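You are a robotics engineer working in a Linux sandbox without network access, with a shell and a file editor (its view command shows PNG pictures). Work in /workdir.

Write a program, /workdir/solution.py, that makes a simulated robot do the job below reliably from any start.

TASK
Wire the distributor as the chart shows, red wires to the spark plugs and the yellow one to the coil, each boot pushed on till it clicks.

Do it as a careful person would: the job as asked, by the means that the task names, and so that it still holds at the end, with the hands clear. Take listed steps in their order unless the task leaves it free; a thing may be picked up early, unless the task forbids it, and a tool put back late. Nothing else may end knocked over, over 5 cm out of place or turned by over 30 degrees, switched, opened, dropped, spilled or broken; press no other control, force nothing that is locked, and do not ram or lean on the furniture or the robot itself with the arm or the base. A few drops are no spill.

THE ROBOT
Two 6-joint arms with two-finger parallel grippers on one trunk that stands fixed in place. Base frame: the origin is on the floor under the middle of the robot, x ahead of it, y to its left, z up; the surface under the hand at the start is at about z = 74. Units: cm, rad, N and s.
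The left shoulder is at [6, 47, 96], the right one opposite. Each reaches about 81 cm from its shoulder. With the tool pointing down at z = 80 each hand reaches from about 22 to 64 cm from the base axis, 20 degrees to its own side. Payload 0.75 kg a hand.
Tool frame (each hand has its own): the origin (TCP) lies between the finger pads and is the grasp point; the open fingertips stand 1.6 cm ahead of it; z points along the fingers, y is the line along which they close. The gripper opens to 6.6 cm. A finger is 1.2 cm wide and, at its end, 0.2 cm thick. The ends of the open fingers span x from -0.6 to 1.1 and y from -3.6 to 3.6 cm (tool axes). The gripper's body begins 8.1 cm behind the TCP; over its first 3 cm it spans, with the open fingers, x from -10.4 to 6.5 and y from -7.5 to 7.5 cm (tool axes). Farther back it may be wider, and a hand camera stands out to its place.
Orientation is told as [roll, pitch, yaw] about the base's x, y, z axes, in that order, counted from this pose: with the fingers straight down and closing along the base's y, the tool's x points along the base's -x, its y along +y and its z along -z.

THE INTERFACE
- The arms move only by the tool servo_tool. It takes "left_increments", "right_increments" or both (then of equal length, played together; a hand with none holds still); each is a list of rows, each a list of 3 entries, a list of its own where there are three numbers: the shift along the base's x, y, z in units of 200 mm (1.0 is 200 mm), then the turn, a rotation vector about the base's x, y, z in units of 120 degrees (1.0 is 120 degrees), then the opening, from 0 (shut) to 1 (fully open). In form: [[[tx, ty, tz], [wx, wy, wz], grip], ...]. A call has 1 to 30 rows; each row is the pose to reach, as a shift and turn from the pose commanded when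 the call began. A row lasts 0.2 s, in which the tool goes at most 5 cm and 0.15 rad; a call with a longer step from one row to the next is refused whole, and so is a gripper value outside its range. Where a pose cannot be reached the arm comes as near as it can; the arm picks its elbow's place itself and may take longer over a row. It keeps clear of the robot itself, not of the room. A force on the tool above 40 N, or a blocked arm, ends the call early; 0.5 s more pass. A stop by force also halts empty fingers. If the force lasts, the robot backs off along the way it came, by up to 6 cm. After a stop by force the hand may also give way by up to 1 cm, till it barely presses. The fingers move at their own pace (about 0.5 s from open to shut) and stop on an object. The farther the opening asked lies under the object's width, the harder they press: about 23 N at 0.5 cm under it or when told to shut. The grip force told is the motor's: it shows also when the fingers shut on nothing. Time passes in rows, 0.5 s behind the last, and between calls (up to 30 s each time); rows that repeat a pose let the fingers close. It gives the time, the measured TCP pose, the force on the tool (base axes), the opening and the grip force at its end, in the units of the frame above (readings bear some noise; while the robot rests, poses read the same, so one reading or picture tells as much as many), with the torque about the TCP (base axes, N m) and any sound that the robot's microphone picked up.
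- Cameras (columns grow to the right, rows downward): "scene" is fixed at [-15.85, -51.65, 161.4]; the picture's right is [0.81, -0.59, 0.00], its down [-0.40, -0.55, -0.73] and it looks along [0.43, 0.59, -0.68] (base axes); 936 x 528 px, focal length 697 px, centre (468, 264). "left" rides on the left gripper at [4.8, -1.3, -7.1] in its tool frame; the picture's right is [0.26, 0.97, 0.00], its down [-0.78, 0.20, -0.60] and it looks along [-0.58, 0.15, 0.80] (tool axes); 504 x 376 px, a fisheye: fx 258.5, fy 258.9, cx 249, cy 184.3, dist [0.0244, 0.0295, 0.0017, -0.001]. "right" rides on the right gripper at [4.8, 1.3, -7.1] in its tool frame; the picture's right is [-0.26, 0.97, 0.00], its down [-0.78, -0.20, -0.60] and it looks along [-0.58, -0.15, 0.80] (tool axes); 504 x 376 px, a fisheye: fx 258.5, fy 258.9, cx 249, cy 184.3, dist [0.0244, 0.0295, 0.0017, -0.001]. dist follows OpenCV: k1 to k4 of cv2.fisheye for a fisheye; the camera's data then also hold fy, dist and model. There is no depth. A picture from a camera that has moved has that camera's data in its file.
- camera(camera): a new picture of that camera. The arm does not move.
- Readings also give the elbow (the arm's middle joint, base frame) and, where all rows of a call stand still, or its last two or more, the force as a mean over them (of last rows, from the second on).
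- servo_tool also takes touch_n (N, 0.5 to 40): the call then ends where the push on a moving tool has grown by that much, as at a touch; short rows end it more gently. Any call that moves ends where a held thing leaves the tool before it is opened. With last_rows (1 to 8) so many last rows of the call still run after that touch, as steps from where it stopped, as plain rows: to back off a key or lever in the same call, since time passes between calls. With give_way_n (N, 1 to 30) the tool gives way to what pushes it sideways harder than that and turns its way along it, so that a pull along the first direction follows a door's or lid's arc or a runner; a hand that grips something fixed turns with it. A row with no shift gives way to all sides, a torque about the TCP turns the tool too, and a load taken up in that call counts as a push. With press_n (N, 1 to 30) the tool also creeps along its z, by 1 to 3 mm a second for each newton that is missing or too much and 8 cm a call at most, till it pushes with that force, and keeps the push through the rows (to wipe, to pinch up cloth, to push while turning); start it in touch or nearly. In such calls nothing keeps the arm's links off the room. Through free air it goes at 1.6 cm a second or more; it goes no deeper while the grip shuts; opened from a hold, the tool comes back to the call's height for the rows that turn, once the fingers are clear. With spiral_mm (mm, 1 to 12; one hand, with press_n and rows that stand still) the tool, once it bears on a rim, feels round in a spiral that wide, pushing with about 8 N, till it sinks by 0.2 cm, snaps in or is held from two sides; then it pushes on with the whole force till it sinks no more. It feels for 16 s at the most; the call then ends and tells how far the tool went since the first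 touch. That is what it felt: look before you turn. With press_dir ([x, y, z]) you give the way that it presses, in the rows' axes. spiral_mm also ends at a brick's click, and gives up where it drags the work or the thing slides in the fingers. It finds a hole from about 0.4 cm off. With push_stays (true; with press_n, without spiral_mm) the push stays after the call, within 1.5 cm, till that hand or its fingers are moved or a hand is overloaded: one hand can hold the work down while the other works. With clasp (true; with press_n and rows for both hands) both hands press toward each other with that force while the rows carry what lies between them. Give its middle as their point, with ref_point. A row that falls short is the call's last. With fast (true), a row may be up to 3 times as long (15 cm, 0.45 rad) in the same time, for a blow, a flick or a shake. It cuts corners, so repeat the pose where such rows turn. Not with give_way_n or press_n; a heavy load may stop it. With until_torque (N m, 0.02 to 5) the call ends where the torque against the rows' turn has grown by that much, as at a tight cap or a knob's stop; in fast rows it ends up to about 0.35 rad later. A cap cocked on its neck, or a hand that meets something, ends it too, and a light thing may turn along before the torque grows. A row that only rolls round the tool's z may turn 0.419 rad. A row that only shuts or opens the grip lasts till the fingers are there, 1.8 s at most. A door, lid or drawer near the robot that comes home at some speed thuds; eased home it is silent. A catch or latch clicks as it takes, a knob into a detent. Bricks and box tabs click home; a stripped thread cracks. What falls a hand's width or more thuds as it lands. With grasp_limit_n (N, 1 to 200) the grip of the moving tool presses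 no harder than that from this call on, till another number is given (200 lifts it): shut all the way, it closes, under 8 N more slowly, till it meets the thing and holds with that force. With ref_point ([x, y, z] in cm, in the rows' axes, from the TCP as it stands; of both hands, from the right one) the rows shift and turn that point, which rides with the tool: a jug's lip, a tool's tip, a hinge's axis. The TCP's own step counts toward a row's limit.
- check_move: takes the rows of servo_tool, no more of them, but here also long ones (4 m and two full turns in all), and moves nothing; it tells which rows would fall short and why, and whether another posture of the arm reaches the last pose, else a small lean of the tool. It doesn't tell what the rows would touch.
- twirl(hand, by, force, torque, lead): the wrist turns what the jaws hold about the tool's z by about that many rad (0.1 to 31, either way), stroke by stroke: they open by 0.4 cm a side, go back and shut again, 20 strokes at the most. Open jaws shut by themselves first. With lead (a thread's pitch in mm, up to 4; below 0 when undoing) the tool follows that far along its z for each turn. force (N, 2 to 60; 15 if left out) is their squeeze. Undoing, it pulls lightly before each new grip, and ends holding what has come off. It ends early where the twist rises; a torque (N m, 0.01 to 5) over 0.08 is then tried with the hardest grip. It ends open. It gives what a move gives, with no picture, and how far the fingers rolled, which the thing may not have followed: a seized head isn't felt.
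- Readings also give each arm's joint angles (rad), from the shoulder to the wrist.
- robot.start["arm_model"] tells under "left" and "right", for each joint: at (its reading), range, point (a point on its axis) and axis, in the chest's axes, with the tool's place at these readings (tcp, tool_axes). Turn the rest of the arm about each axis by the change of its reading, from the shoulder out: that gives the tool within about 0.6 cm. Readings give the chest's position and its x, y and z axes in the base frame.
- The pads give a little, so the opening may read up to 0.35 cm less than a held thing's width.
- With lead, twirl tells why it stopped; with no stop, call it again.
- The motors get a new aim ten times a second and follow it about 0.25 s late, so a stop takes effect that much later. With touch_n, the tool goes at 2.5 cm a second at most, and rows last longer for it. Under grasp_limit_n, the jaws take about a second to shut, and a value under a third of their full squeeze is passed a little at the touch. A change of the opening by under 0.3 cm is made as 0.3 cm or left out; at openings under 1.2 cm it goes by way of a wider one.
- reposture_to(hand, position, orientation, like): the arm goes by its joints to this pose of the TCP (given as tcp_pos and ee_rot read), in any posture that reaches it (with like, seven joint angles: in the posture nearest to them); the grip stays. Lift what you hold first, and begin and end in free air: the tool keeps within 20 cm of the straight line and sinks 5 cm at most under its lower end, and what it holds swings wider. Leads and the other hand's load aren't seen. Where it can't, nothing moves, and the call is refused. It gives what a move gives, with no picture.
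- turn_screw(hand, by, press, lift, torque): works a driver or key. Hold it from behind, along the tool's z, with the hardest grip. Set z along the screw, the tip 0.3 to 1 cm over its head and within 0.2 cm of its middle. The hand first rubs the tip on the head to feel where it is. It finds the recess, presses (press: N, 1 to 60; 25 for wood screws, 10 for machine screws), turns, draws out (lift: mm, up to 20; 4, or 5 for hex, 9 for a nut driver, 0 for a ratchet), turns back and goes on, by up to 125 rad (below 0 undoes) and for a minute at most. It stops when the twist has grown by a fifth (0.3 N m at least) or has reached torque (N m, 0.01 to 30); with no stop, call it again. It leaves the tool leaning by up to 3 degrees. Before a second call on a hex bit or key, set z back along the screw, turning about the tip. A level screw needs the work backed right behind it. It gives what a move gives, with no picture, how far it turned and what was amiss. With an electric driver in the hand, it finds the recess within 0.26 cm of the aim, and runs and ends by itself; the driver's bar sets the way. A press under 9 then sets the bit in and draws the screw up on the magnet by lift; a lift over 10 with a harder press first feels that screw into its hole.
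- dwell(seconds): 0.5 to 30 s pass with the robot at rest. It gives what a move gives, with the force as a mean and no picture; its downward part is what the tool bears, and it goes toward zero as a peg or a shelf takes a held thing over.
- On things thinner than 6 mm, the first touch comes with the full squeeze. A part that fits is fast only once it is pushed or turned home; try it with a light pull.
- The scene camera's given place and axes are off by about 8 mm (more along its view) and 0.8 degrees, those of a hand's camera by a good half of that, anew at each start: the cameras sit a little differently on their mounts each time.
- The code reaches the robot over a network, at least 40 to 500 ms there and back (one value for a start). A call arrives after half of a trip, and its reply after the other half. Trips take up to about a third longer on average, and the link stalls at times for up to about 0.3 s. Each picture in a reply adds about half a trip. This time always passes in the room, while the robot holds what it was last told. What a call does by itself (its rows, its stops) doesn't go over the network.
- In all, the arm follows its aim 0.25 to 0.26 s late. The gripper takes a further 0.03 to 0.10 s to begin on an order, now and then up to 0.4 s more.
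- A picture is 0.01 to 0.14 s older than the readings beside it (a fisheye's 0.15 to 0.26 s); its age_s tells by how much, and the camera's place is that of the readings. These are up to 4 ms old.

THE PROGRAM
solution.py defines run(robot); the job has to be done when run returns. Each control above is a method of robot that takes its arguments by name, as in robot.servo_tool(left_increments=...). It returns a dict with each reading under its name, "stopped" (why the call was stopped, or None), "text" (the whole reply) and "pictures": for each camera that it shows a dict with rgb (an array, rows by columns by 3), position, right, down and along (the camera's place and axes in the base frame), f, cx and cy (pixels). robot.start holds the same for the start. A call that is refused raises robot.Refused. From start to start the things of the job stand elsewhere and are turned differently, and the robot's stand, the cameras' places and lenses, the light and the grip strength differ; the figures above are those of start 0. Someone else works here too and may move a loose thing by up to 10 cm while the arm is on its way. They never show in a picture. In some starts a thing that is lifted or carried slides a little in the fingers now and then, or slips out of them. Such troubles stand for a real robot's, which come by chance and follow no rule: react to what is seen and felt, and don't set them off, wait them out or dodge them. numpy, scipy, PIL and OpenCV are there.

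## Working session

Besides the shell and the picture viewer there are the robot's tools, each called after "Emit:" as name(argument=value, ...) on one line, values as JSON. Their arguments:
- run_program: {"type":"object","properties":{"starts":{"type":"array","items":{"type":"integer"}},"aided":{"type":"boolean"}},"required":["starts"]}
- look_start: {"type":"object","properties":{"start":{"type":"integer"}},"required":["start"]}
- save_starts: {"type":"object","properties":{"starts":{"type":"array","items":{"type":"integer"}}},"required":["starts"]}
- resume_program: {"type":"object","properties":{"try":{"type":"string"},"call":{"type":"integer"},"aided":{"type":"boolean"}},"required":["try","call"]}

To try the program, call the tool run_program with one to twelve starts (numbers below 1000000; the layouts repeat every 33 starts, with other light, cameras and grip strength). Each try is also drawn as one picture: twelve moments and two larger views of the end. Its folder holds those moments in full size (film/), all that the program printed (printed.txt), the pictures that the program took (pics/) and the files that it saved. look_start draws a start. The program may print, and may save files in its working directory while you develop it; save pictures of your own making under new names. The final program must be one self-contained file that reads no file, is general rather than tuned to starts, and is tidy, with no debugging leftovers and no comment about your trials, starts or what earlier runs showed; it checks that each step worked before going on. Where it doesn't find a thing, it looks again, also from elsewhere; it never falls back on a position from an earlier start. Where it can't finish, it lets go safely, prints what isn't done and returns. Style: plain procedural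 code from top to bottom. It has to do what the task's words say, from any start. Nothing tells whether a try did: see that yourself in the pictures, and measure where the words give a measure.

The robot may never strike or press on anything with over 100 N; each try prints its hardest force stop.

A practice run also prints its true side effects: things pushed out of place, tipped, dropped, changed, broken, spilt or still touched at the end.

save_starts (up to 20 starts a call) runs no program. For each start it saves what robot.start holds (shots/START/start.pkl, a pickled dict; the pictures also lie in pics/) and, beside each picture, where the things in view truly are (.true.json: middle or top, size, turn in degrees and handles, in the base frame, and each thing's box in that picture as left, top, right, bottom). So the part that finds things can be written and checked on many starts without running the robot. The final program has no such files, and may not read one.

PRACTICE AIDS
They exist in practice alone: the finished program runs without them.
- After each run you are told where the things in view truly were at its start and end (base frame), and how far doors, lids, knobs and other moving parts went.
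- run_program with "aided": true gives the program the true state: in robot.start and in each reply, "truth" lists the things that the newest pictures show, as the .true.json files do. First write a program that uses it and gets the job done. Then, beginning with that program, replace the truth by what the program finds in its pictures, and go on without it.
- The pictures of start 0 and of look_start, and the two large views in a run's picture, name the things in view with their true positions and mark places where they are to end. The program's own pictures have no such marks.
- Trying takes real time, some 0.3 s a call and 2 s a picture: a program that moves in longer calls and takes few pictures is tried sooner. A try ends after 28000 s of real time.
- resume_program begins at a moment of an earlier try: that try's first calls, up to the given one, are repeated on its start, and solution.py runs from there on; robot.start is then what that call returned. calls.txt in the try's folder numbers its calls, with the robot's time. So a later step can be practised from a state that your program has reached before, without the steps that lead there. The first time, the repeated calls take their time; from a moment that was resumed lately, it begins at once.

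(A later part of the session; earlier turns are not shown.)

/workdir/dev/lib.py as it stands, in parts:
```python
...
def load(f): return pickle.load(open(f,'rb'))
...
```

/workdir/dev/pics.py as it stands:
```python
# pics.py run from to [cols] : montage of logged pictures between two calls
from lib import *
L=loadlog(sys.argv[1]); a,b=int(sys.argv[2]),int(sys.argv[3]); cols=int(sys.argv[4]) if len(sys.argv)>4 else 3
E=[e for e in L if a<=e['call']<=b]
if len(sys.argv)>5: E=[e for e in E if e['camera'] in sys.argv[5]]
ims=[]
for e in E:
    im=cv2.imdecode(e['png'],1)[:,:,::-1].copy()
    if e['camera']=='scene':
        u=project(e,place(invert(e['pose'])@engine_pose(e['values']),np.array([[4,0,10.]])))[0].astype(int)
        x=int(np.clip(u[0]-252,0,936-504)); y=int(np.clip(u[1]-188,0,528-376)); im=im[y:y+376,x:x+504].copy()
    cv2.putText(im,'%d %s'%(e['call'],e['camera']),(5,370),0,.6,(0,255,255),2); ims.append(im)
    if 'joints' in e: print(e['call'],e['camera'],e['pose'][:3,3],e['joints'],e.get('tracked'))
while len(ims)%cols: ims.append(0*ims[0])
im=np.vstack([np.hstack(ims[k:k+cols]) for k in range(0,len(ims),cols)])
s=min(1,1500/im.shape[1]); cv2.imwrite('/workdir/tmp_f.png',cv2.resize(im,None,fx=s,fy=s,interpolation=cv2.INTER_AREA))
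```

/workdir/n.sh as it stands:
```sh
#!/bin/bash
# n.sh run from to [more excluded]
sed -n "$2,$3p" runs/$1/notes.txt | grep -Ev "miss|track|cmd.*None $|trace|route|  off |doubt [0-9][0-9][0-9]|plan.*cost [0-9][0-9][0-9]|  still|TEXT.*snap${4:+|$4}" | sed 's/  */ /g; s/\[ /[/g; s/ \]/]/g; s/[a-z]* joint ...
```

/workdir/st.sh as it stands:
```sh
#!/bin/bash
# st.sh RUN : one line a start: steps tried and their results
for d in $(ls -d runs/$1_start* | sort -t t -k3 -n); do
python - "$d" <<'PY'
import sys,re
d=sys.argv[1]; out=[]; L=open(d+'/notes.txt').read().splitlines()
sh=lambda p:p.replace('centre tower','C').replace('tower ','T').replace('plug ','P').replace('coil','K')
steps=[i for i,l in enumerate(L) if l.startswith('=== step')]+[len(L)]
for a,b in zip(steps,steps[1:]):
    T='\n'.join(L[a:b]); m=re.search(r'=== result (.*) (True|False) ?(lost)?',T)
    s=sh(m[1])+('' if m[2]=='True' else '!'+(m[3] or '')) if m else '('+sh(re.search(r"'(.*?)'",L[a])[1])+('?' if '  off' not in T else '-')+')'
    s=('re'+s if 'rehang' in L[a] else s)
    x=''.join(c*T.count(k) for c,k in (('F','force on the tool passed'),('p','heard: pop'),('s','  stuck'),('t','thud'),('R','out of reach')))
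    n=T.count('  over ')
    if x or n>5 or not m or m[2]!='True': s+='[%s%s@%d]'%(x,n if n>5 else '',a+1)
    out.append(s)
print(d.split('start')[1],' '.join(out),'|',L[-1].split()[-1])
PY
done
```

```bash
cd /workdir; ./st.sh 036 | sort -n | cut -c1-900; cat runs/036_start3*/printed.txt | head; grep -h "already on" runs/036*/notes.txt; grep -n "stopped in" runs/036_start307/notes.txt | grep TEXT | cut -c1-50,100-260
```

```text
307 T3 P3 P4 T4 K C![sss9@549] C T2![FFFFFFsR15@746] T2![FF24@938] T2![FFFF24@1145] aside (T2-)[@1429] (T2-)[@1471] P2 T2![FF24@1609] T2![FFFFFF24@1806] T2 T1!lost[t@2071] aside (T1-)[@2187] T1!lost[t@2211] (T1-)[@2273] (T1-)[@2303] (T1-)[@2327] (T1-)[@2355] aside (T1-)[@2444] (T1-)[@2468] T1!lost[pt@2508] T2![s24@2573] (T2-)[@2792] T2 T1 P1![sss9@2996] P1 | 1135
314 P3[s6@67] (T3?)[@224] reP3[p6@319] (T3?)[@414] reT3[p@512] (P3?)[@593] re(T3?)[@680] (P3?)[@708] reP3![pR@811] T3[s6@888] P3 P4 T4![sss9@1199] T4 K C T2 P2 (T1?)[@1727] T1 P1![sss9@1875] P1 | 818
315 (T3-)[@60] P3 T3[s6@212] aside T4 P4![sss9@506] P4 K C T2 P2 aside T1 P1![sss9@1173] P1 | 509
326 T3 P3![sss10@154] P3 T4[st6@366] P4[s8@517] (C-)[@655] K C![sss9@775] C T2!lost[@972] T2 P2 T1 P1 | 517
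327 T3[s6@60] P3 T4 P4![sss9@374] (P4?)[@493] re(T4?)[FFp@591] (P4?)[@619] T4![@714] T4 P4 K C T2 P2 T1 P1![sss9@1376] P1 | 610
328 T3 P3![sss9@150] P3 (T4-)[@352] T4 P4 K C![sss9@637] (C-)[@759] (C?)[@801] re(K?)[@881] C T2 P2 P1 T1 | 527
329 T3 P3 T4 P4 K C![sss9@479] (C-)[@605] (C-)[@636] reK[p@656] C T2[s6@807] P2[s6@959] (T1-)[@1080] T1 P1![sss9@1219] P1 | 558
330 P3 T3 T4 P4 K (C-)[@481] (C-)[@530] (C?)[@561] reK[p@643] C![sss10@725] (C?)[@861] reC[p@958] K![R@1032] K![R@1080] K![R@1136] reC[FFp@1183] K![R@1261] K![R@1310] (K-)[@1356] re(C?)[FF@1380] K (T2-)[@1496] T2 P2[s6@1650] T1 P1![sss9@1869] P1 | 811
  already on [-0.36 -0.09  0.15] 0
924:   TEXT 348 left joints allow a turn about thethe hardest at 40 N | stopped in row 6 (left hand): the force on the tool passed its limit at 40 N (the readings are from after the stop); the commanded pose is 
928:   TEXT 349 left joints allow a turn about thethe hardest at 48 N | stopped in row 4 (left hand): the force on the tool passed its limit at 48 N (the readings are from after the stop); the commanded pose is 
931:   TEXT 350 left joints allow a turn about thethe hardest at 48 N | stopped in row 5 (left hand): the force on the tool passed its limit at 40 N (the readings are from after the stop); the commanded pose is 
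1104:   TEXT 409 left joints allow a turn about th the hardest at 48 N | stopped in row 5 (left hand): the force on the tool passed its limit at 40 N (the readings are from after the stop); the commanded pose is
1258:   TEXT 461 left joints allow a turn about th the hardest at 48 N | stopped in row 4 (left hand): the force on the tool passed its limit at 40 N (the readings are from after the stop); the commanded pose is
1318:   TEXT 481 left joints allow a turn about th the hardest at 48 N | stopped in row 4 (left hand): the force on the tool passed its limit at 40 N (the readings are from after the stop); the commanded pose is
1760:   TEXT 622 right joints allow a turn about t, the hardest at 48 N | stopped in row 2 (right hand): the force on the tool passed its limit at 40 N (the readings are from after the stop); the commanded pose 
1869:   TEXT 659 left joints allow a turn about th the hardest at 48 N | stopped in row 5 (left hand): the force on the tool passed its limit at 40 N (the readings are from after the stop); the commanded pose is
1911:   TEXT 673 left joints allow a turn about th the hardest at 48 N | stopped in row 5 (left hand): the force on the tool passed its limit at 40 N (the readings are from after the stop); the commanded pose is
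1959:   TEXT 689 left joints allow a turn about th, the hardest at 48 N | stopped in row 5 (left hand): the force on the tool passed its limit at 40 N (the readings are from after the stop); the commanded pose i
2118:   TEXT 749 left joints allow a turn about thops so far: 10, the hardest at 48 N | stopped in row 7 (left hand): the held thing left the tool; the commanded pose is now the measured one
2265:   TEXT 802 left joints allow a turn about thops so far: 10, the hardest at 48 N | stopped in row 6 (left hand): the held thing left the tool; the commanded pose is now the measured one
2553:   TEXT 892 left joints allow a turn about th | stops so far: 10, the hardest at 48 N | stopped in row 6 (left hand): the held thing left the tool; the commanded pose is now the measured one
```

```bash
cd /workdir && W=200 ./n.sh 036_start307 746 1010 'miss|route|still|track|option' | head -120
```

```text
=== step ['tower 2', 'plug 2'] call 287
 plan left [54.54 44.79 74.68 -0.98 0.18 0.1] cost 90.1 slant 63 depth 1.0 roll 270 gap -0.08
 plan left [54.54 44.79 74.68 -0.98 0.18 0.1] cost 23.5 slant 47 depth 1.0 skew 27 roll 290 gap 0.37
 plan left [57.74 39.75 74.92 -1. 0.08 0.05] cost 25.3 slant 47 depth 1.0 skew 14 roll 290 gap 0.37
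 plan left [27.92 42.02 74.23 0.99 -0.1 -0.04] cost 8.3 slant 63 depth 1.0 roll 70 gap 0.41
 plan left [27.92 42.02 74.23 0.99 -0.1 -0.04] cost 47.6 slant 47 depth 1.0 roll 70 gap 0.35
 plan left [54.73 44.66 74.26 -0.98 0.21 0.01] cost 87.8 slant 63 depth 1.0 roll 270 gap -0.06
 plan left [54.73 44.66 74.26 -0.98 0.21 0.01] cost 23.9 slant 47 depth 1.0 skew 27 roll 290 gap 0.36
 plan left [58.44 39.41 73.83 -1. 0.09 0.03] cost 24.5 slant 47 depth 1.0 skew 14 roll 290 gap 0.37
 plan left [25.21 51.12 74.56 0.97 -0.21 0.14] cost 7.9 slant 55 depth 1.0 roll 70 gap 0.40
 plan left [25.21 51.12 74.56 0.97 -0.21 0.14] cost 45.5 slant 47 depth 1.0 roll 70 gap 0.38
 plan left [27.92 42.02 74.23 0.99 -0.1 -0.04] cost 8.3 slant 63 depth 1.0 roll 70 gap 0.41
 again [28.08 42.21 74.87 1. -0.08 0.01] surprise 0.3 fit 0.96 lying 0.0 TRUE [28.9, 42.0, 74.9] y-95 t90
 plan left [28.08 42.21 74.87 1. -0.08 0.01] cost 8.1 slant 63 depth 1.0 roll 70 gap 0.40
 again [28.08 42.21 74.92 1. -0.09 0.04] surprise 0.2 fit 0.90 lying 0.2 TRUE [28.9, 42.0, 74.9] y-95 t90
 held mouth [0.91 -0.15 0.41] axis [-0.97 0.05 -0.22] fit 0.92 w 1.66 world [28.12 42.22 75.11 0.97 -0.02 -0.24] TRUE [28.8, 42.0, 74.9] y-95 t90
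 seat tower 2 spin 80 cost 8.0
 upright 0.0 30.0 16.0 0.55 cost -4.9 snag 0.0
 held mouth [0.9 -0.16 0.41] axis [-0.97 0.05 -0.22] fit 0.68 w 1.66 world [33.64 7.91 90.88 -0. -0.01 1.] TRUE [34.2, 7.6, 90.8] y-86 t14
 over [0.15 0.14 3.96] lean [-0. -0.01]
 held mouth [0.89 -0.16 0.43] axis [-0.97 0.05 -0.22] fit 0.96 w 1.66 world [33.5 7.92 89.37 -0. -0.01 1.] TRUE [34.1, 7.6, 89.3] y-86 t14
 over [0.01 0.13 2.45] lean [-0. -0.01]
 held mouth [0.9 -0.16 0.43] axis [-0.97 0.05 -0.23] fit 0.88 w 1.66 world [33.56 7.77 89.09 -0.02 0.01 1.] TRUE [34.1, 7.5, 89.0] y-85 t14
 over [0.1 -0.05 2.17] lean [-0.02 0.01]
 held mouth [0.9 -0.16 0.44] axis [-0.97 0.05 -0.23] fit 0.88 w 1.66 world [33.6 7.62 89.08 -0.02 0.02 1.] TRUE [34.2, 7.3, 89.0] y-86 t14
 over [0.15 -0.22 2.17] lean [-0.02 0.02]
 held mouth [0.9 -0.17 0.45] axis [-0.97 0.05 -0.23] fit 0.86 w 1.66 world [33.56 7.66 89.1 0. 0.01 1.] TRUE [34.1, 7.4, 89.1] y-86 t13
 over [0.05 -0.16 2.18] lean [0. 0.01]
 held mouth [0.9 -0.17 0.45] axis [-0.97 0.05 -0.23] fit 0.88 w 1.66 world [33.56 7.63 89.08 -0.02 0.01 1.] TRUE [34.1, 7.3, 89.0] y-86 t14
 over [0.1 -0.2 2.16] lean [-0.02 0.01]
 held mouth [0.9 -0.18 0.45] axis [-0.97 0.05 -0.23] fit 0.88 w 1.66 world [33.54 7.67 89.1 0.01 0. 1.] TRUE [34.1, 7.3, 89.1] y-86 t12
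 over [0.03 -0.15 2.18] lean [0.01 0.]
 held mouth [0.89 -0.21 0.48] axis [-0.97 0.05 -0.23] fit 0.82 w 1.66 world [33.56 7.63 88.98 -0.01 0.01 1.] TRUE [34.2, 7.4, 89.0] y-89 t9
 over [0.08 -0.19 2.07] lean [-0.01 0.01]
 held mouth [0.9 -0.19 0.49] axis [-0.97 0.05 -0.23] fit 0.83 w 1.66 world [33.01 7.75 88.07 0.02 -0.02 1.] TRUE [33.7, 7.5, 88.1] y-90 t7
 over [-0.54 -0.01 1.16] lean [0.02 -0.02]
 held mouth [0.89 -0.19 0.5] axis [-0.97 0.05 -0.23] fit 0.87 w 1.66 world [32.95 7.79 88.38 0.03 -0.03 1.] TRUE [33.6, 7.5, 88.4] y-90 t7
 over [-0.62 0.06 1.46] lean [0.03 -0.03]
 held mouth [0.88 -0.18 0.51] axis [-0.97 0.05 -0.23] fit 0.88 w 1.66 world [32.97 7.99 89.02 0.04 -0.04 1.] TRUE [33.6, 7.7, 89.0] y-90 t7
 over [-0.61 0.27 2.11] lean [0.04 -0.04]
 held mouth [0.87 -0.17 0.52] axis [-0.97 0.04 -0.23] fit 1.00 w 1.66 world [33.54 8.19 89.27 0. 0. 1.] TRUE [34.2, 7.9, 89.3] y-89 t8
 over [0.04 0.39 2.36] lean [0. 0.]
 held mouth [0.87 -0.17 0.53] axis [-0.97 0.05 -0.23] fit 1.00 w 1.66 world [33.46 8.05 89.24 0. -0.01 1.] TRUE [34.1, 7.8, 89.3] y-89 t8
 over [-0.05 0.27 2.33] lean [0. -0.01]
 held mouth [0.86 -0.17 0.54] axis [-0.97 0.04 -0.23] fit 1.00 w 1.66 world [33.51 7.94 89.34 0. -0. 1.] TRUE [34.1, 7.6, 89.4] y-89 t8
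 over [0.02 0.14 2.43] lean [0. -0.]
 held mouth [0.88 -0.17 0.54] axis [-0.97 0.05 -0.23] fit 0.76 w 1.66 world [33.31 7.67 88.21 -0. 0. 1.] TRUE [33.9, 7.4, 88.2] y-89 t8
 over [-0.19 -0.13 1.29] lean [-0. 0.]
 push [-0.05 -0.04 -0.07] [-8.4, 4.8, 13.4] TRUE [33.8, 7.2, 88.0] y-89 t8
 push [-0.05 -0.05 -0.2] [-9.0, 7.7, 16.6] TRUE [33.9, 7.2, 87.9] y-93 t5
 push [-0.03 0.13 -0.74] [-7.0, 3.3, 13.7] TRUE [33.8, 7.3, 87.4] y-101 t4
 push [-0.03 0.12 -0.81] [-7.4, -0.4, 16.9] TRUE [33.8, 7.3, 87.3] y-101 t5
 push [-0.02 0.14 -0.94] [-6.9, 9.5, 19.2] TRUE [33.8, 7.3, 87.2] y-101 t5
 push [-0.02 0.14 -0.95] [-6.9, 5.0, 20.5] TRUE [33.8, 7.3, 87.2] y-101 t5
 push [-0.02 0.14 -0.95] [-5.8, 5.8, 22.9] TRUE [33.8, 7.3, 87.2] y-101 t5
 push [-0.02 0.13 -0.96] [-6.0, 4.4, 24.4] TRUE [33.8, 7.3, 87.2] y-101 t5
 TEXT 342 left hand out of reach, approached as far as the arm can: row 1 (row 1: the arm would meet the robot's body; short by 0.4 cm and 0.017 rad) | left joints allow a turn about the tool's z of: 
 push [-0.02 0.13 -0.96] [-6.5, 3.8, 25.2] TRUE [33.8, 7.3, 87.2] y-101 t5
 held mouth [0.86 -0.17 0.53] axis [-0.97 0.04 -0.23] fit 0.65 w 1.56 world [33.26 7.6 87.14 -0.01 -0. 1.] TRUE [33.8, 7.3, 87.2] y-101 t5
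 higher 0.18471488109401396 0.8294036322209445
 stuck [-0.23 -0.19 0.23] bias [-0.16 -0.13 0.]
 TEXT 348   stopped in row 6 (left hand): the force on the tool passed its limit at 40 N
 cmd left 7 t 794.3 F [1.9, -1.0, -2.3] w 1.8 stopped in row 6 (left hand): the force on the tool passed its limit at 40 N
 seat tower 2 spin 90 cost 38.3
 TEXT 349   stopped in row 4 (left hand): the force on the tool passed its limit at 48 N
 cmd left 9 t 796.1 F [1.3, -9.0, -1.7] w 1.8 stopped in row 4 (left hand): the force on the tool passed its limit at 48 N
 TEXT 350   stopped in row 5 (left hand): the force on the tool passed its limit at 40 N
 cmd left 30 t 798.0 F [1.5, -6.3, -3.1] w 1.84 stopped in row 5 (left hand): the force on the tool passed its limit at 40 N
=== result tower 2 False 
=== step ['tower 2', 'plug 2'] call 353
 plan left [28.19 30. 78.53 -0.2 -0.96 -0.21] cost 31.3 slant 55 depth 1.0 aside 0.5 roll 80 gap 0.17
 plan left [28.19 30. 78.53 -0.2 -0.96 -0.21] cost 99.6 slant 55 depth 0.7 roll 80 gap -0.26
 plan left [28.19 30. 78.53 -0.2 -0.96 -0.21] cost 27.4 slant 85 depth 1.0 skew 27 roll 70 gap 0.59
 plan left [53.76 44.71 75.89 -0.98 0.15 0.14] cost 63.5 slant 63 depth 1.0 skew -14 roll 280 gap 0.20
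 plan left [53.76 44.71 75.89 -0.98 0.15 0.14] cost 18.3 slant 47 depth 1.0 skew 27 roll 290 gap 0.39
 plan left [25.22 51.1 74.22 0.98 -0.22 0.] cost 6.7 slant 63 depth 1.0 roll 70 gap 0.41
 plan left [25.22 51.1 74.22 0.98 -0.22 0.] cost 46.0 slant 55 depth 1.0 roll 70 gap 0.38
 plan left [25.22 51.1 74.22 0.98 -0.22 0.] cost 6.7 slant 63 depth 1.0 roll 70 gap 0.41
 again [25.32 51.13 74.82 0.97 -0.22 0.03] surprise 0.2 fit 1.00 lying 0.1 TRUE [26.2, 50.9, 74.9] y-103 t90
 plan left [25.32 51.13 74.82 0.97 -0.22 0.03] cost 6.6 slant 63 depth 1.0 roll 70 gap 0.41
 again [25.34 51.1 74.91 0.97 -0.23 0.05] surprise 0.1 fit 0.91 lying 0.2 TRUE [26.2, 50.9, 74.9] y-103 t90
 held mouth [1.52 0.02 1.67] axis [-0.88 -0.02 -0.47] fit 1.00 w 1.68 world [25.3 51.19 74.93 0.97 -0.23 0.02] TRUE [26.2, 51.0, 74.9] y-104 t91
 grip costs [3.45 3.33]
 seat tower 2 spin 90 cost 3.4
 upright 0.0 30.0 16.0 0.55 cost -4.9 snag 0.0
 held mouth [0.89 0.09 1.32] axis [-0.9 -0.04 -0.44] fit 0.89 w 1.68 world [32.98 7.54 91.64 0.04 -0.02 1.] TRUE [33.4, 7.1, 90.9] y-68 t2
 over [-0.61 -0.22 4.73] lean [0.04 -0.02]
 seat tower 2 spin 90 cost 3.3
 held: not seen
 over [-0.37 -0.46 4.39] lean [-0. 0.01]
 held: not seen
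 over [-0.15 -0.69 4.25] lean [-0.03 0.02]
```

```bash
cd /workdir && python dev/pics.py 036_start307 340 385 5 >/dev/null; W=170 ./n.sh 036_start307 1010 1145 'miss|route|still|track|option' | head -40
```

```text
 held: not seen
 over [-0.21 -0.77 4.14] lean [-0.02 0.01]
 held: not seen
 over [-0.28 -0.74 4.04] lean [-0.02 0.01]
 held: not seen
 over [-0.23 -0.75 3.94] lean [-0.01 0.01]
 cmd left 4 t 866.0 F [-9.0, -11.0, 25.1] w 1.58 None snap
 held: not seen
 over [0.04 -0.62 3.8] lean [-0.01 0.02]
 held: not seen
 over [0.02 -0.59 3.68] lean [-0.01 0.02]
 held: not seen
 over [0.01 -0.59 3.66] lean [-0.01 0.02]
 held: not seen
 over [-0.12 -0.83 3.7] lean [-0.01 0.02]
 held: not seen
 over [-0.29 -0.66 3.69] lean [-0. 0.01]
 held: not seen
 over [-0.33 -0.59 3.68] lean [-0. 0.02]
 held: not seen
 over [-0.27 -0.6 3.59] lean [-0.01 0.02]
 held: not seen
 over [-0.27 -0.6 3.55] lean [-0.01 0.02]
 held: not seen
 over [-0.27 -0.62 3.53] lean [-0.01 0.02]
 held: not seen
 over [-0.24 -0.61 3.52] lean [-0.01 0.01]
 held: not seen
 over [-0.21 -0.61 3.52] lean [-0.02 0.02]
 held: not seen
 over [-0.19 -0.6 3.51] lean [-0.02 0.01]
 held: not seen
 over [-0.18 -0.6 3.5] lean [-0.02 0.01]
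 TEXT 409   stopped in row 5 (left hand): the force on the tool passed its limit at 40 N
 cmd left 5 t 899.4 F [-1.7, -1.3, 1.2] w 1.56 stopped in row 5 (left hand): the force on the tool passed its limit at 40 N
 held: not seen
 over [-0.29 -0.73 3.54] lean [-0.02 0.01]
 held mouth [0.89 0.1 1.32] axis [-0.9 -0.04 -0.44] fit 0.42 w 1.56 world [33.1 7.31 90.7 -0. 0.02 1.] TRUE [33.3, 6.8, 90.1] y-50 t9
 over [-0.39 -0.56 3.79] lean [-0. 0.02]
 held mouth [1.46 0.06 1.44] axis [-0.89 -0.03 -0.45] fit 0.68 w 1.56 world [33.34 7.24 90.41 -0.04 0.04 1.] TRUE [33.7, 6.9, 90.4] y-50 t9
```

View /workdir/tmp_f.png

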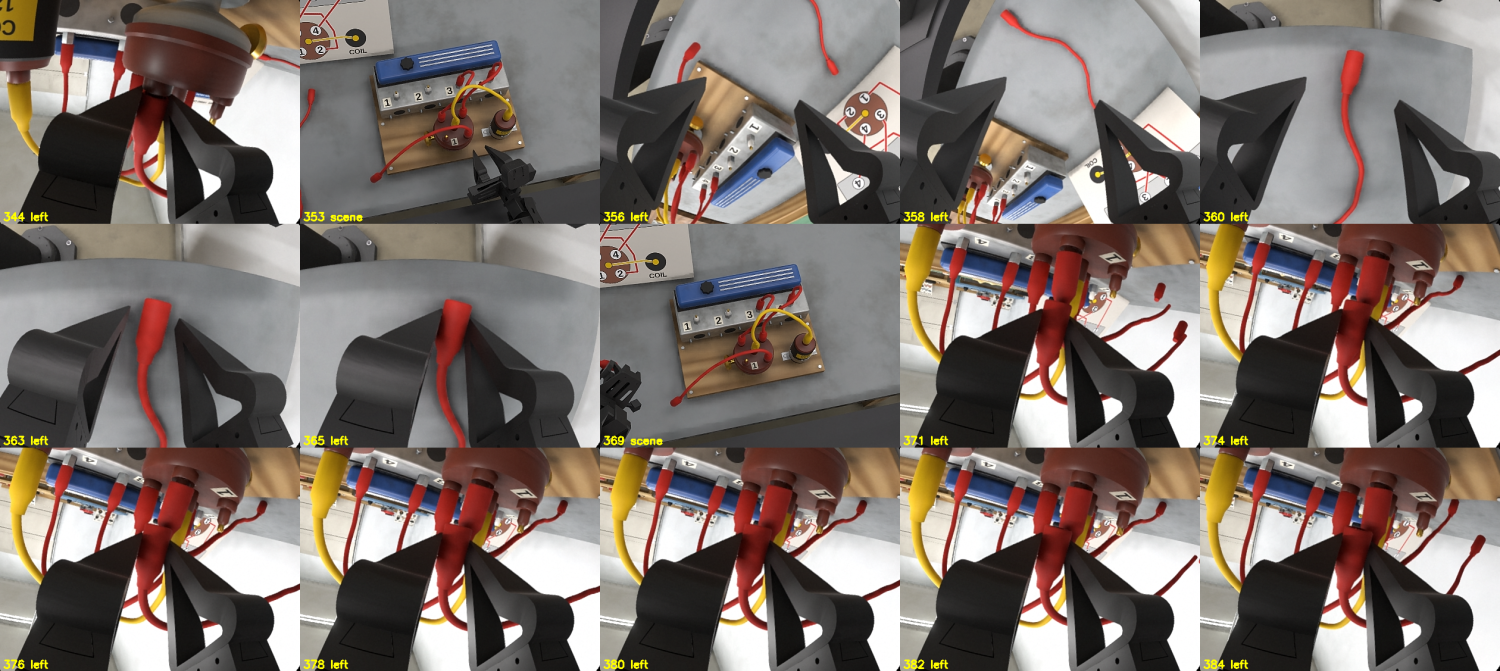

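```bash
cd /workdir && grep -h "out of reach" runs/03[3-6]*/notes.txt | cut -c1-260 | sed 's/left joints.*//; s/right joints.*//' ; W=170 ./n.sh 036_start330 958 1140 'miss|still|track|option' | head -70; grep -n "def slack" -B14 -A8 src/p1.py
```

```text
   TEXT 270 left hand out of reach, approached as far as the arm can: row 4 (row 4: the arm would meet the robot's body; short by 0.1 cm and 0.07 rad) | 
   TEXT 697 left hand out of reach, approached as far as the arm can: row 3 (row 3: joint 5 at its end (1 is at the shoulder); short by 1.1 cm and 0.0 rad) | 
   TEXT 135 right hand out of reach, approached as far as the arm can: row 7 (row 7: the arm is stretched; short by 1.1 cm and 0.0 rad) | 
   TEXT 136 right hand out of reach, approached as far as the arm can: row 2 (row 2: the arm is stretched; short by 0.8 cm and 0.0 rad) | 
   TEXT 342 left hand out of reach, approached as far as the arm can: row 1 (row 1: the arm would meet the robot's body; short by 0.4 cm and 0.017 rad) | 
   TEXT 368 left hand out of reach, approached as far as the arm can: row 15 (row 15: joint 5 at its end (1 is at the shoulder); short by 0.6 cm and 0.035 rad) | 
   TEXT 424 left hand out of reach, approached as far as the arm can: row 7 (row 7: joint 5 at its end (1 is at the shoulder); short by 0.8 cm and 0.07 rad) | 
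   TEXT 445 left hand out of reach, approached as far as the arm can: row 30 (row 30: joint 5 at its end (1 is at the shoulder); short by 0.6 cm and 0.07 rad) | 
   TEXT 464 left hand out of reach, approached as far as the arm can: row 29 (row 29: joint 5 at its end (1 is at the shoulder); short by 0.6 cm and 0.07 rad) | 
   TEXT 520 left hand out of reach, approached as far as the arm can: row 15 (row 15: joint 5 at its end (1 is at the shoulder); short by 0.7 cm and 0.07 rad) | 
   TEXT 539 left hand out of reach, approached as far as the arm can: row 23 (row 23: joint 5 at its end (1 is at the shoulder); short by 0.5 cm and 0.035 rad) | 
=== step rehang ['coil'] call 377
 plan right centre tower cost 19.5
 held mouth [1.33 0. 1.34] axis [-0.67 0.03 -0.74] fit 0.87 w 1.63 world [30.86 2.76 87.95 -0.04 -0.09 0.99] TRUE [31.0, 2.6, 87.9] y141 t3
 TEXT 390  heard: pop
 held mouth [1.34 0.02 1.31] axis [-0.71 0. -0.7] fit 0.78 w 1.60 world [30.96 3. 92.82 -0.01 -0.04 1.] TRUE [31.1, 2.8, 92.7] y148 t2
 seat centre tower spin 80 cost 18.9
 upright -5.0 -30.0 16.0 0.55 cost -4.7 snag 0.0
 held mouth [1.34 0.01 1.34] axis [-0.71 0.01 -0.7] fit 0.72 w 1.58 world [31.36 15.37 92.22 -0. 0. 1.] TRUE [31.8, 15.1, 92.1] y104 t6
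 over [0.11 -0.03 4.09] lean [-0. 0.]
 held mouth [1.34 0.02 1.33] axis [-0.72 0.01 -0.7] fit 0.79 w 1.58 world [31.28 15.32 90.51 0. 0. 1.] TRUE [31.7, 15.0, 90.4] y104 t6
 over [0.02 -0.08 2.38] lean [0. 0.]
 held mouth [1.34 0.02 1.34] axis [-0.72 0.01 -0.7] fit 0.73 w 1.58 world [31.28 15.4 89.35 0. 0. 1.] TRUE [31.7, 15.1, 89.2] y105 t5
 over [0.03 0. 1.23] lean [0. 0.]
 push [-0. -0.03 -0.35] [0.6, 3.3, 8.9] TRUE [31.6, 15.1, 88.7] y105 t5
 push [-0. -0.04 -0.43] [-1.1, -4.7, 12.8] TRUE [31.6, 15.1, 88.6] y105 t5
 push [-0.02 -0.05 -0.5] [-2.8, -15.5, 13.5] TRUE [31.6, 15.1, 88.5] y105 t5
 cmd right 1 t 871.4 F [-2.5, -9.8, 15.9] w 1.58 None snap
 push [-0.03 -0.07 -0.87] [-2.5, -9.8, 15.9] TRUE [31.6, 15.1, 88.1] y105 t5
 held mouth [1.33 0.01 1.35] axis [-0.72 0.01 -0.7] fit 0.67 w 1.58 world [31.22 15.39 88.26 -0.01 0.01 1.] TRUE [31.6, 15.1, 88.1] y105 t5
 home [-0.01 -0.02 0.14]
=== result centre tower True 
=== step ['coil'] call 410
 plan left [24.26 32.32 79.05 0.37 0.9 0.22] cost 27.3 slant 40 depth 0.3 roll 0 gap 1.16
 plan left [26.07 34.18 81.34 0.28 0.1 0.95] cost 6.1 slant 40 depth 0.3 roll 170 gap 1.21
 again [26.03 34.71 82.24 0.28 0.1 0.94] surprise 2.2 fit 0.92 lying 879.1 TRUE [26.3, 34.4, 82.1] y-21 t18
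 plan left [26.03 34.71 82.24 0.28 0.1 0.94] cost 5.9 slant 40 depth 0.3 roll 170 gap 1.96
 again [26.04 34.72 82.19 0.29 0.1 0.94] surprise 0.1 fit 0.91 lying 915.7 TRUE [26.3, 34.4, 82.1] y-21 t18
 held mouth [1.28 0.01 1.84] axis [-0.64 -0.01 -0.77] fit 0.88 w 1.69 world [25.91 34.53 82.19 0.29 0.11 0.95] TRUE [26.3, 34.3, 82.1] y-21 t18
 grip costs [5.11 5.11]
 seat coil spin 220 cost 5.1
 TEXT 424 left hand out of reach, approached as far as the arm can: row 7 (row 7: joint 5 at its end (1 is at the shoulder); short by 0.8 cm and 0.07 rad) | left joints a
=== result coil False 
=== step ['coil'] call 429
 plan left [24.82 33.2 81.45 0.2 0.14 0.97] cost 9.0 slant 40 depth 0.3 roll 160 gap 3.75
 plan left [24.6 33.71 82.32 0.19 0.15 0.97] cost 9.5 slant 40 depth 0.3 roll 160 gap 4.17
 plan left [33.8 28.69 101.31 -0.95 -0.26 0.2] cost 3.5 slant 55 depth 0.3 roll 280 gap 9.67
 plan left [24.82 33.2 81.45 0.2 0.14 0.97] cost 9.2 slant 40 depth 0.3 roll 160 gap 3.75
 again [24.73 33.93 82.42 0.21 0.13 0.93] surprise 2.4 fit 0.96 lying 867.1 TRUE [25.1, 33.4, 82.2] y-12 t14
 plan left [24.73 33.93 82.42 0.21 0.13 0.93] cost 8.7 slant 40 depth 0.3 roll 160 gap 4.30
 again [24.72 33.9 82.31 0.22 0.14 0.95] surprise 0.4 fit 0.90 lying 930.5 TRUE [25.1, 33.4, 82.2] y-12 t14
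 again [24.68 33.87 82.3 0.23 0.15 0.96] surprise 0.1 fit 0.97 lying 938.8 TRUE [25.1, 33.4, 82.2] y-12 t14
 held mouth [1.31 -0. 1.59] axis [-0.66 -0. -0.75] fit 1.00 w 1.58 world [24.52 33.77 82.23 0.22 0.13 0.97] TRUE [25.0, 33.5, 82.2] y-13 t14
 grip costs [6.06 6.]
 seat coil spin 210 cost 6.1
 TEXT 445 left hand out of reach, approached as far as the arm can: row 30 (row 30: joint 5 at its end (1 is at the shoulder); short by 0.6 cm and 0.07 rad) | left joints
=== result coil False 
=== step ['coil'] call 451
138-    return np.stack([azimuth, upper - ARM_BEND, fore - upper + ARM_BEND, heading_of(W[..., 2]),
139-                     np.arccos(np.clip(W[..., 2, 2], -1, 1)), np.arctan2(W[..., 2, 1], -W[..., 2, 0])], -1)
140-
141-
142-def joint_room(joints):
143-    return np.minimum(joints - JOINT_LOW, JOINT_HIGH - joints).min(-1)
144-
145-
146-def levers(arm, joints, depth):
147-    """How fast a point on the tool's axis rises as each joint turns."""
148-    heights = (forward(arm, joints + 1e-4 * np.eye(7, 6)) @ [0, 0, depth, 1])[:, 2]
149-    return (heights[:6] - heights[6]) / 1e-4
150-
151-
152:def slack(arm, joints):
153-    """Where weight and friction leave each joint against its command, going forward and going back."""
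154-    lever = levers(arm, joints, -HAND / 2)
155-    return -SAG * lever + np.outer([-1, 1], FRICTION + LOAD_FRICTION * np.abs(lever))
156-
157-
158-# -------------------------------------------------------------------- shapes
159-
160-TABLE = 74.0
```

```bash
cd /workdir && sed -n 1062,1080p runs/036_start330/notes.txt | cut -c1-330; sed -n 1122,1136p runs/036_start330/notes.txt | cut -c1-330; python - <<'EOF'
import pickle
s=pickle.load(open('/workdir/shots/0/start.pkl','rb'))
print(s['arm_model']['left']['range'], s['arm_model']['right']['range'])
EOF
sed -n 120,140p src/p1.py
```

```text
track left blur 2.6 [56] [171] chi2 1.2
  still None
  held mouth [1.28 0.01 1.84] axis [-0.64 -0.01 -0.77] fit 0.88 w 1.69 world [25.91 34.53 82.19  0.29  0.11  0.95] TRUE [26.3, 34.3, 82.1] y-21 t18
  grip costs [5.11 5.11]
  seat coil spin 220 cost 5.1
  route [18 18  1  0] cost 247 cable lack 0.1
  cmd left 30 t 911.7 F [-11.6, 9.5, -4.6] w 1.67 None 
   TEXT 424 left hand out of reach, approached as far as the arm can: row 7 (row 7: joint 5 at its end (1 is at the shoulder); short by 0.8 cm and 0.07 rad) | left joints allow a turn about the tool's z of: [2.443, -3.491]
  cmd left 30 t 913.7 F [-8.9, 10.0, -4.3] w 1.67 None 
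  route [ 0 10  1  0] cost 75 cable lack 0.0
  cmd left 30 t 920.4 F [2.7, -0.9, 4.3] w 1.67 None 
  cmd left 7 t 922.4 F [3.1, -0.1, 3.8] w 1.67 None 
   miss [-0.16  0.01 -0.27] mrad [ -2.   1.   8.   1. -14.  -3.] moved [ 669.  149.  913. -438. -746. 2290.] at [-0.16  0.52  2.08 -0.47  1.45  2.79]
  cmd left 2 t 924.4 F [-3.0, 0.3, 1.7] w 2.87 None 
  cmd left 9 t 926.8 F [-11.0, -0.8, 2.9] w 2.87 None 
   miss [-0.13 -0.14 -0.23] mrad [-5.  3.  4. -1. -8.  0.] moved [  72.   -4. -176.   59.  180.  -43.] at [-0.09  0.51  1.91 -0.41  1.61  2.75]
=== result coil False 
track scene blur 0.7 [553] [810] chi2 0.0
=== step ['coil'] call 429
  route [11 18  1  0] cost 243 cable lack 1.0
  cmd left 30 t 963.4 F [-9.5, 10.9, -5.1] w 1.58 None 
   TEXT 445 left hand out of reach, approached as far as the arm can: row 30 (row 30: joint 5 at its end (1 is at the shoulder); short by 0.6 cm and 0.07 rad) | left joints allow a turn about the tool's z of: [4.363, -1.745]
  cmd left 30 t 970.0 F [1.8, -2.7, 1.7] w 1.58 None 
  route [ 0 10  1  0] cost 116 cable lack 0.9
  cmd left 30 t 976.6 F [11.0, -12.2, 4.4] w 1.58 None 
  cmd left 30 t 983.2 F [3.8, 0.5, 5.3] w 1.58 None 
  cmd left 2 t 984.2 F [3.6, -0.1, 5.0] w 1.58 None 
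   miss [ 0.05 -0.06 -0.35] mrad [  7.  15.   3. -16.  -9.  18.] moved [ 1166.  -363.  1827. -1340.  -952.  4001.] at [-0.06  0.39  2.31 -0.7   1.24  2.69]
  cmd left 2 t 985.6 F [0.6, 1.0, 4.6] w 2.89 None 
  cmd left 9 t 988.1 F [-2.5, -0.9, -7.3] w 2.89 None 
   miss [-0.12 -0.08 -0.27] mrad [-2.  9.  3. -3. -6.  4.] moved [ 117.  -51. -126.  119.  174.  -68.] at [ 0.07  0.36  2.19 -0.59  1.4   2.64]
=== result coil False 
track scene blur 0.7 [550] [810] chi2 0.0
=== step ['coil'] call 451
[[-3.05433, 3.05433], [-1.81514, 1.22173], [0.0, 0.0], [0.03491, 3.10669], [-3.05433, 3.05433], [-1.8326, 2.19911], [-3.05433, 3.05433]] [[-3.05433, 3.05433], [-1.81514, 1.22173], [0.0, 0.0], [0.03491, 3.10669], [-3.05433, 3.05433], [-1.8326, 2.19911], [-3.05433, 3.05433]]


def forward(arm, joints):
    a = np.moveaxis(joints, -1, 0)
    upper = about(2, a[0]) @ about(1, a[1] + ARM_BEND)
    fore = about(2, a[0]) @ about(1, a[1] + a[2])
    R = fore @ about(2, a[3]) @ about(1, a[4]) @ about(2, a[5])
    return pose(R, arm["shoulder"] + UPPER_ARM * upper[..., 2] + FOREARM * fore[..., 2] + HAND * R[..., 2])


def inverse(arm, T):
    """Joint angles with the elbow up and the wrist bent forward."""
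    wrist = T[..., :3, 3] - HAND * T[..., :3, 2] - arm["shoulder"]
    out, far, azimuth = length(wrist[..., :2]), length(wrist), heading_of(wrist)
    cosine = (UPPER_ARM ** 2 + far ** 2 - FOREARM ** 2) / (2 * UPPER_ARM * far)
    upper = np.arctan2(out, wrist[..., 2]) - np.arccos(np.clip(cosine, -1, 1))
    fore = np.arctan2(out - UPPER_ARM * np.sin(upper), wrist[..., 2] - UPPER_ARM * np.cos(upper))
    W = about(1, -fore) @ about(2, -azimuth) @ T[..., :3, :3]
    return np.stack([azimuth, upper - ARM_BEND, fore - upper + ARM_BEND, heading_of(W[..., 2]),
                     np.arccos(np.clip(W[..., 2, 2], -1, 1)), np.arctan2(W[..., 2, 1], -W[..., 2, 0])], -1)
```

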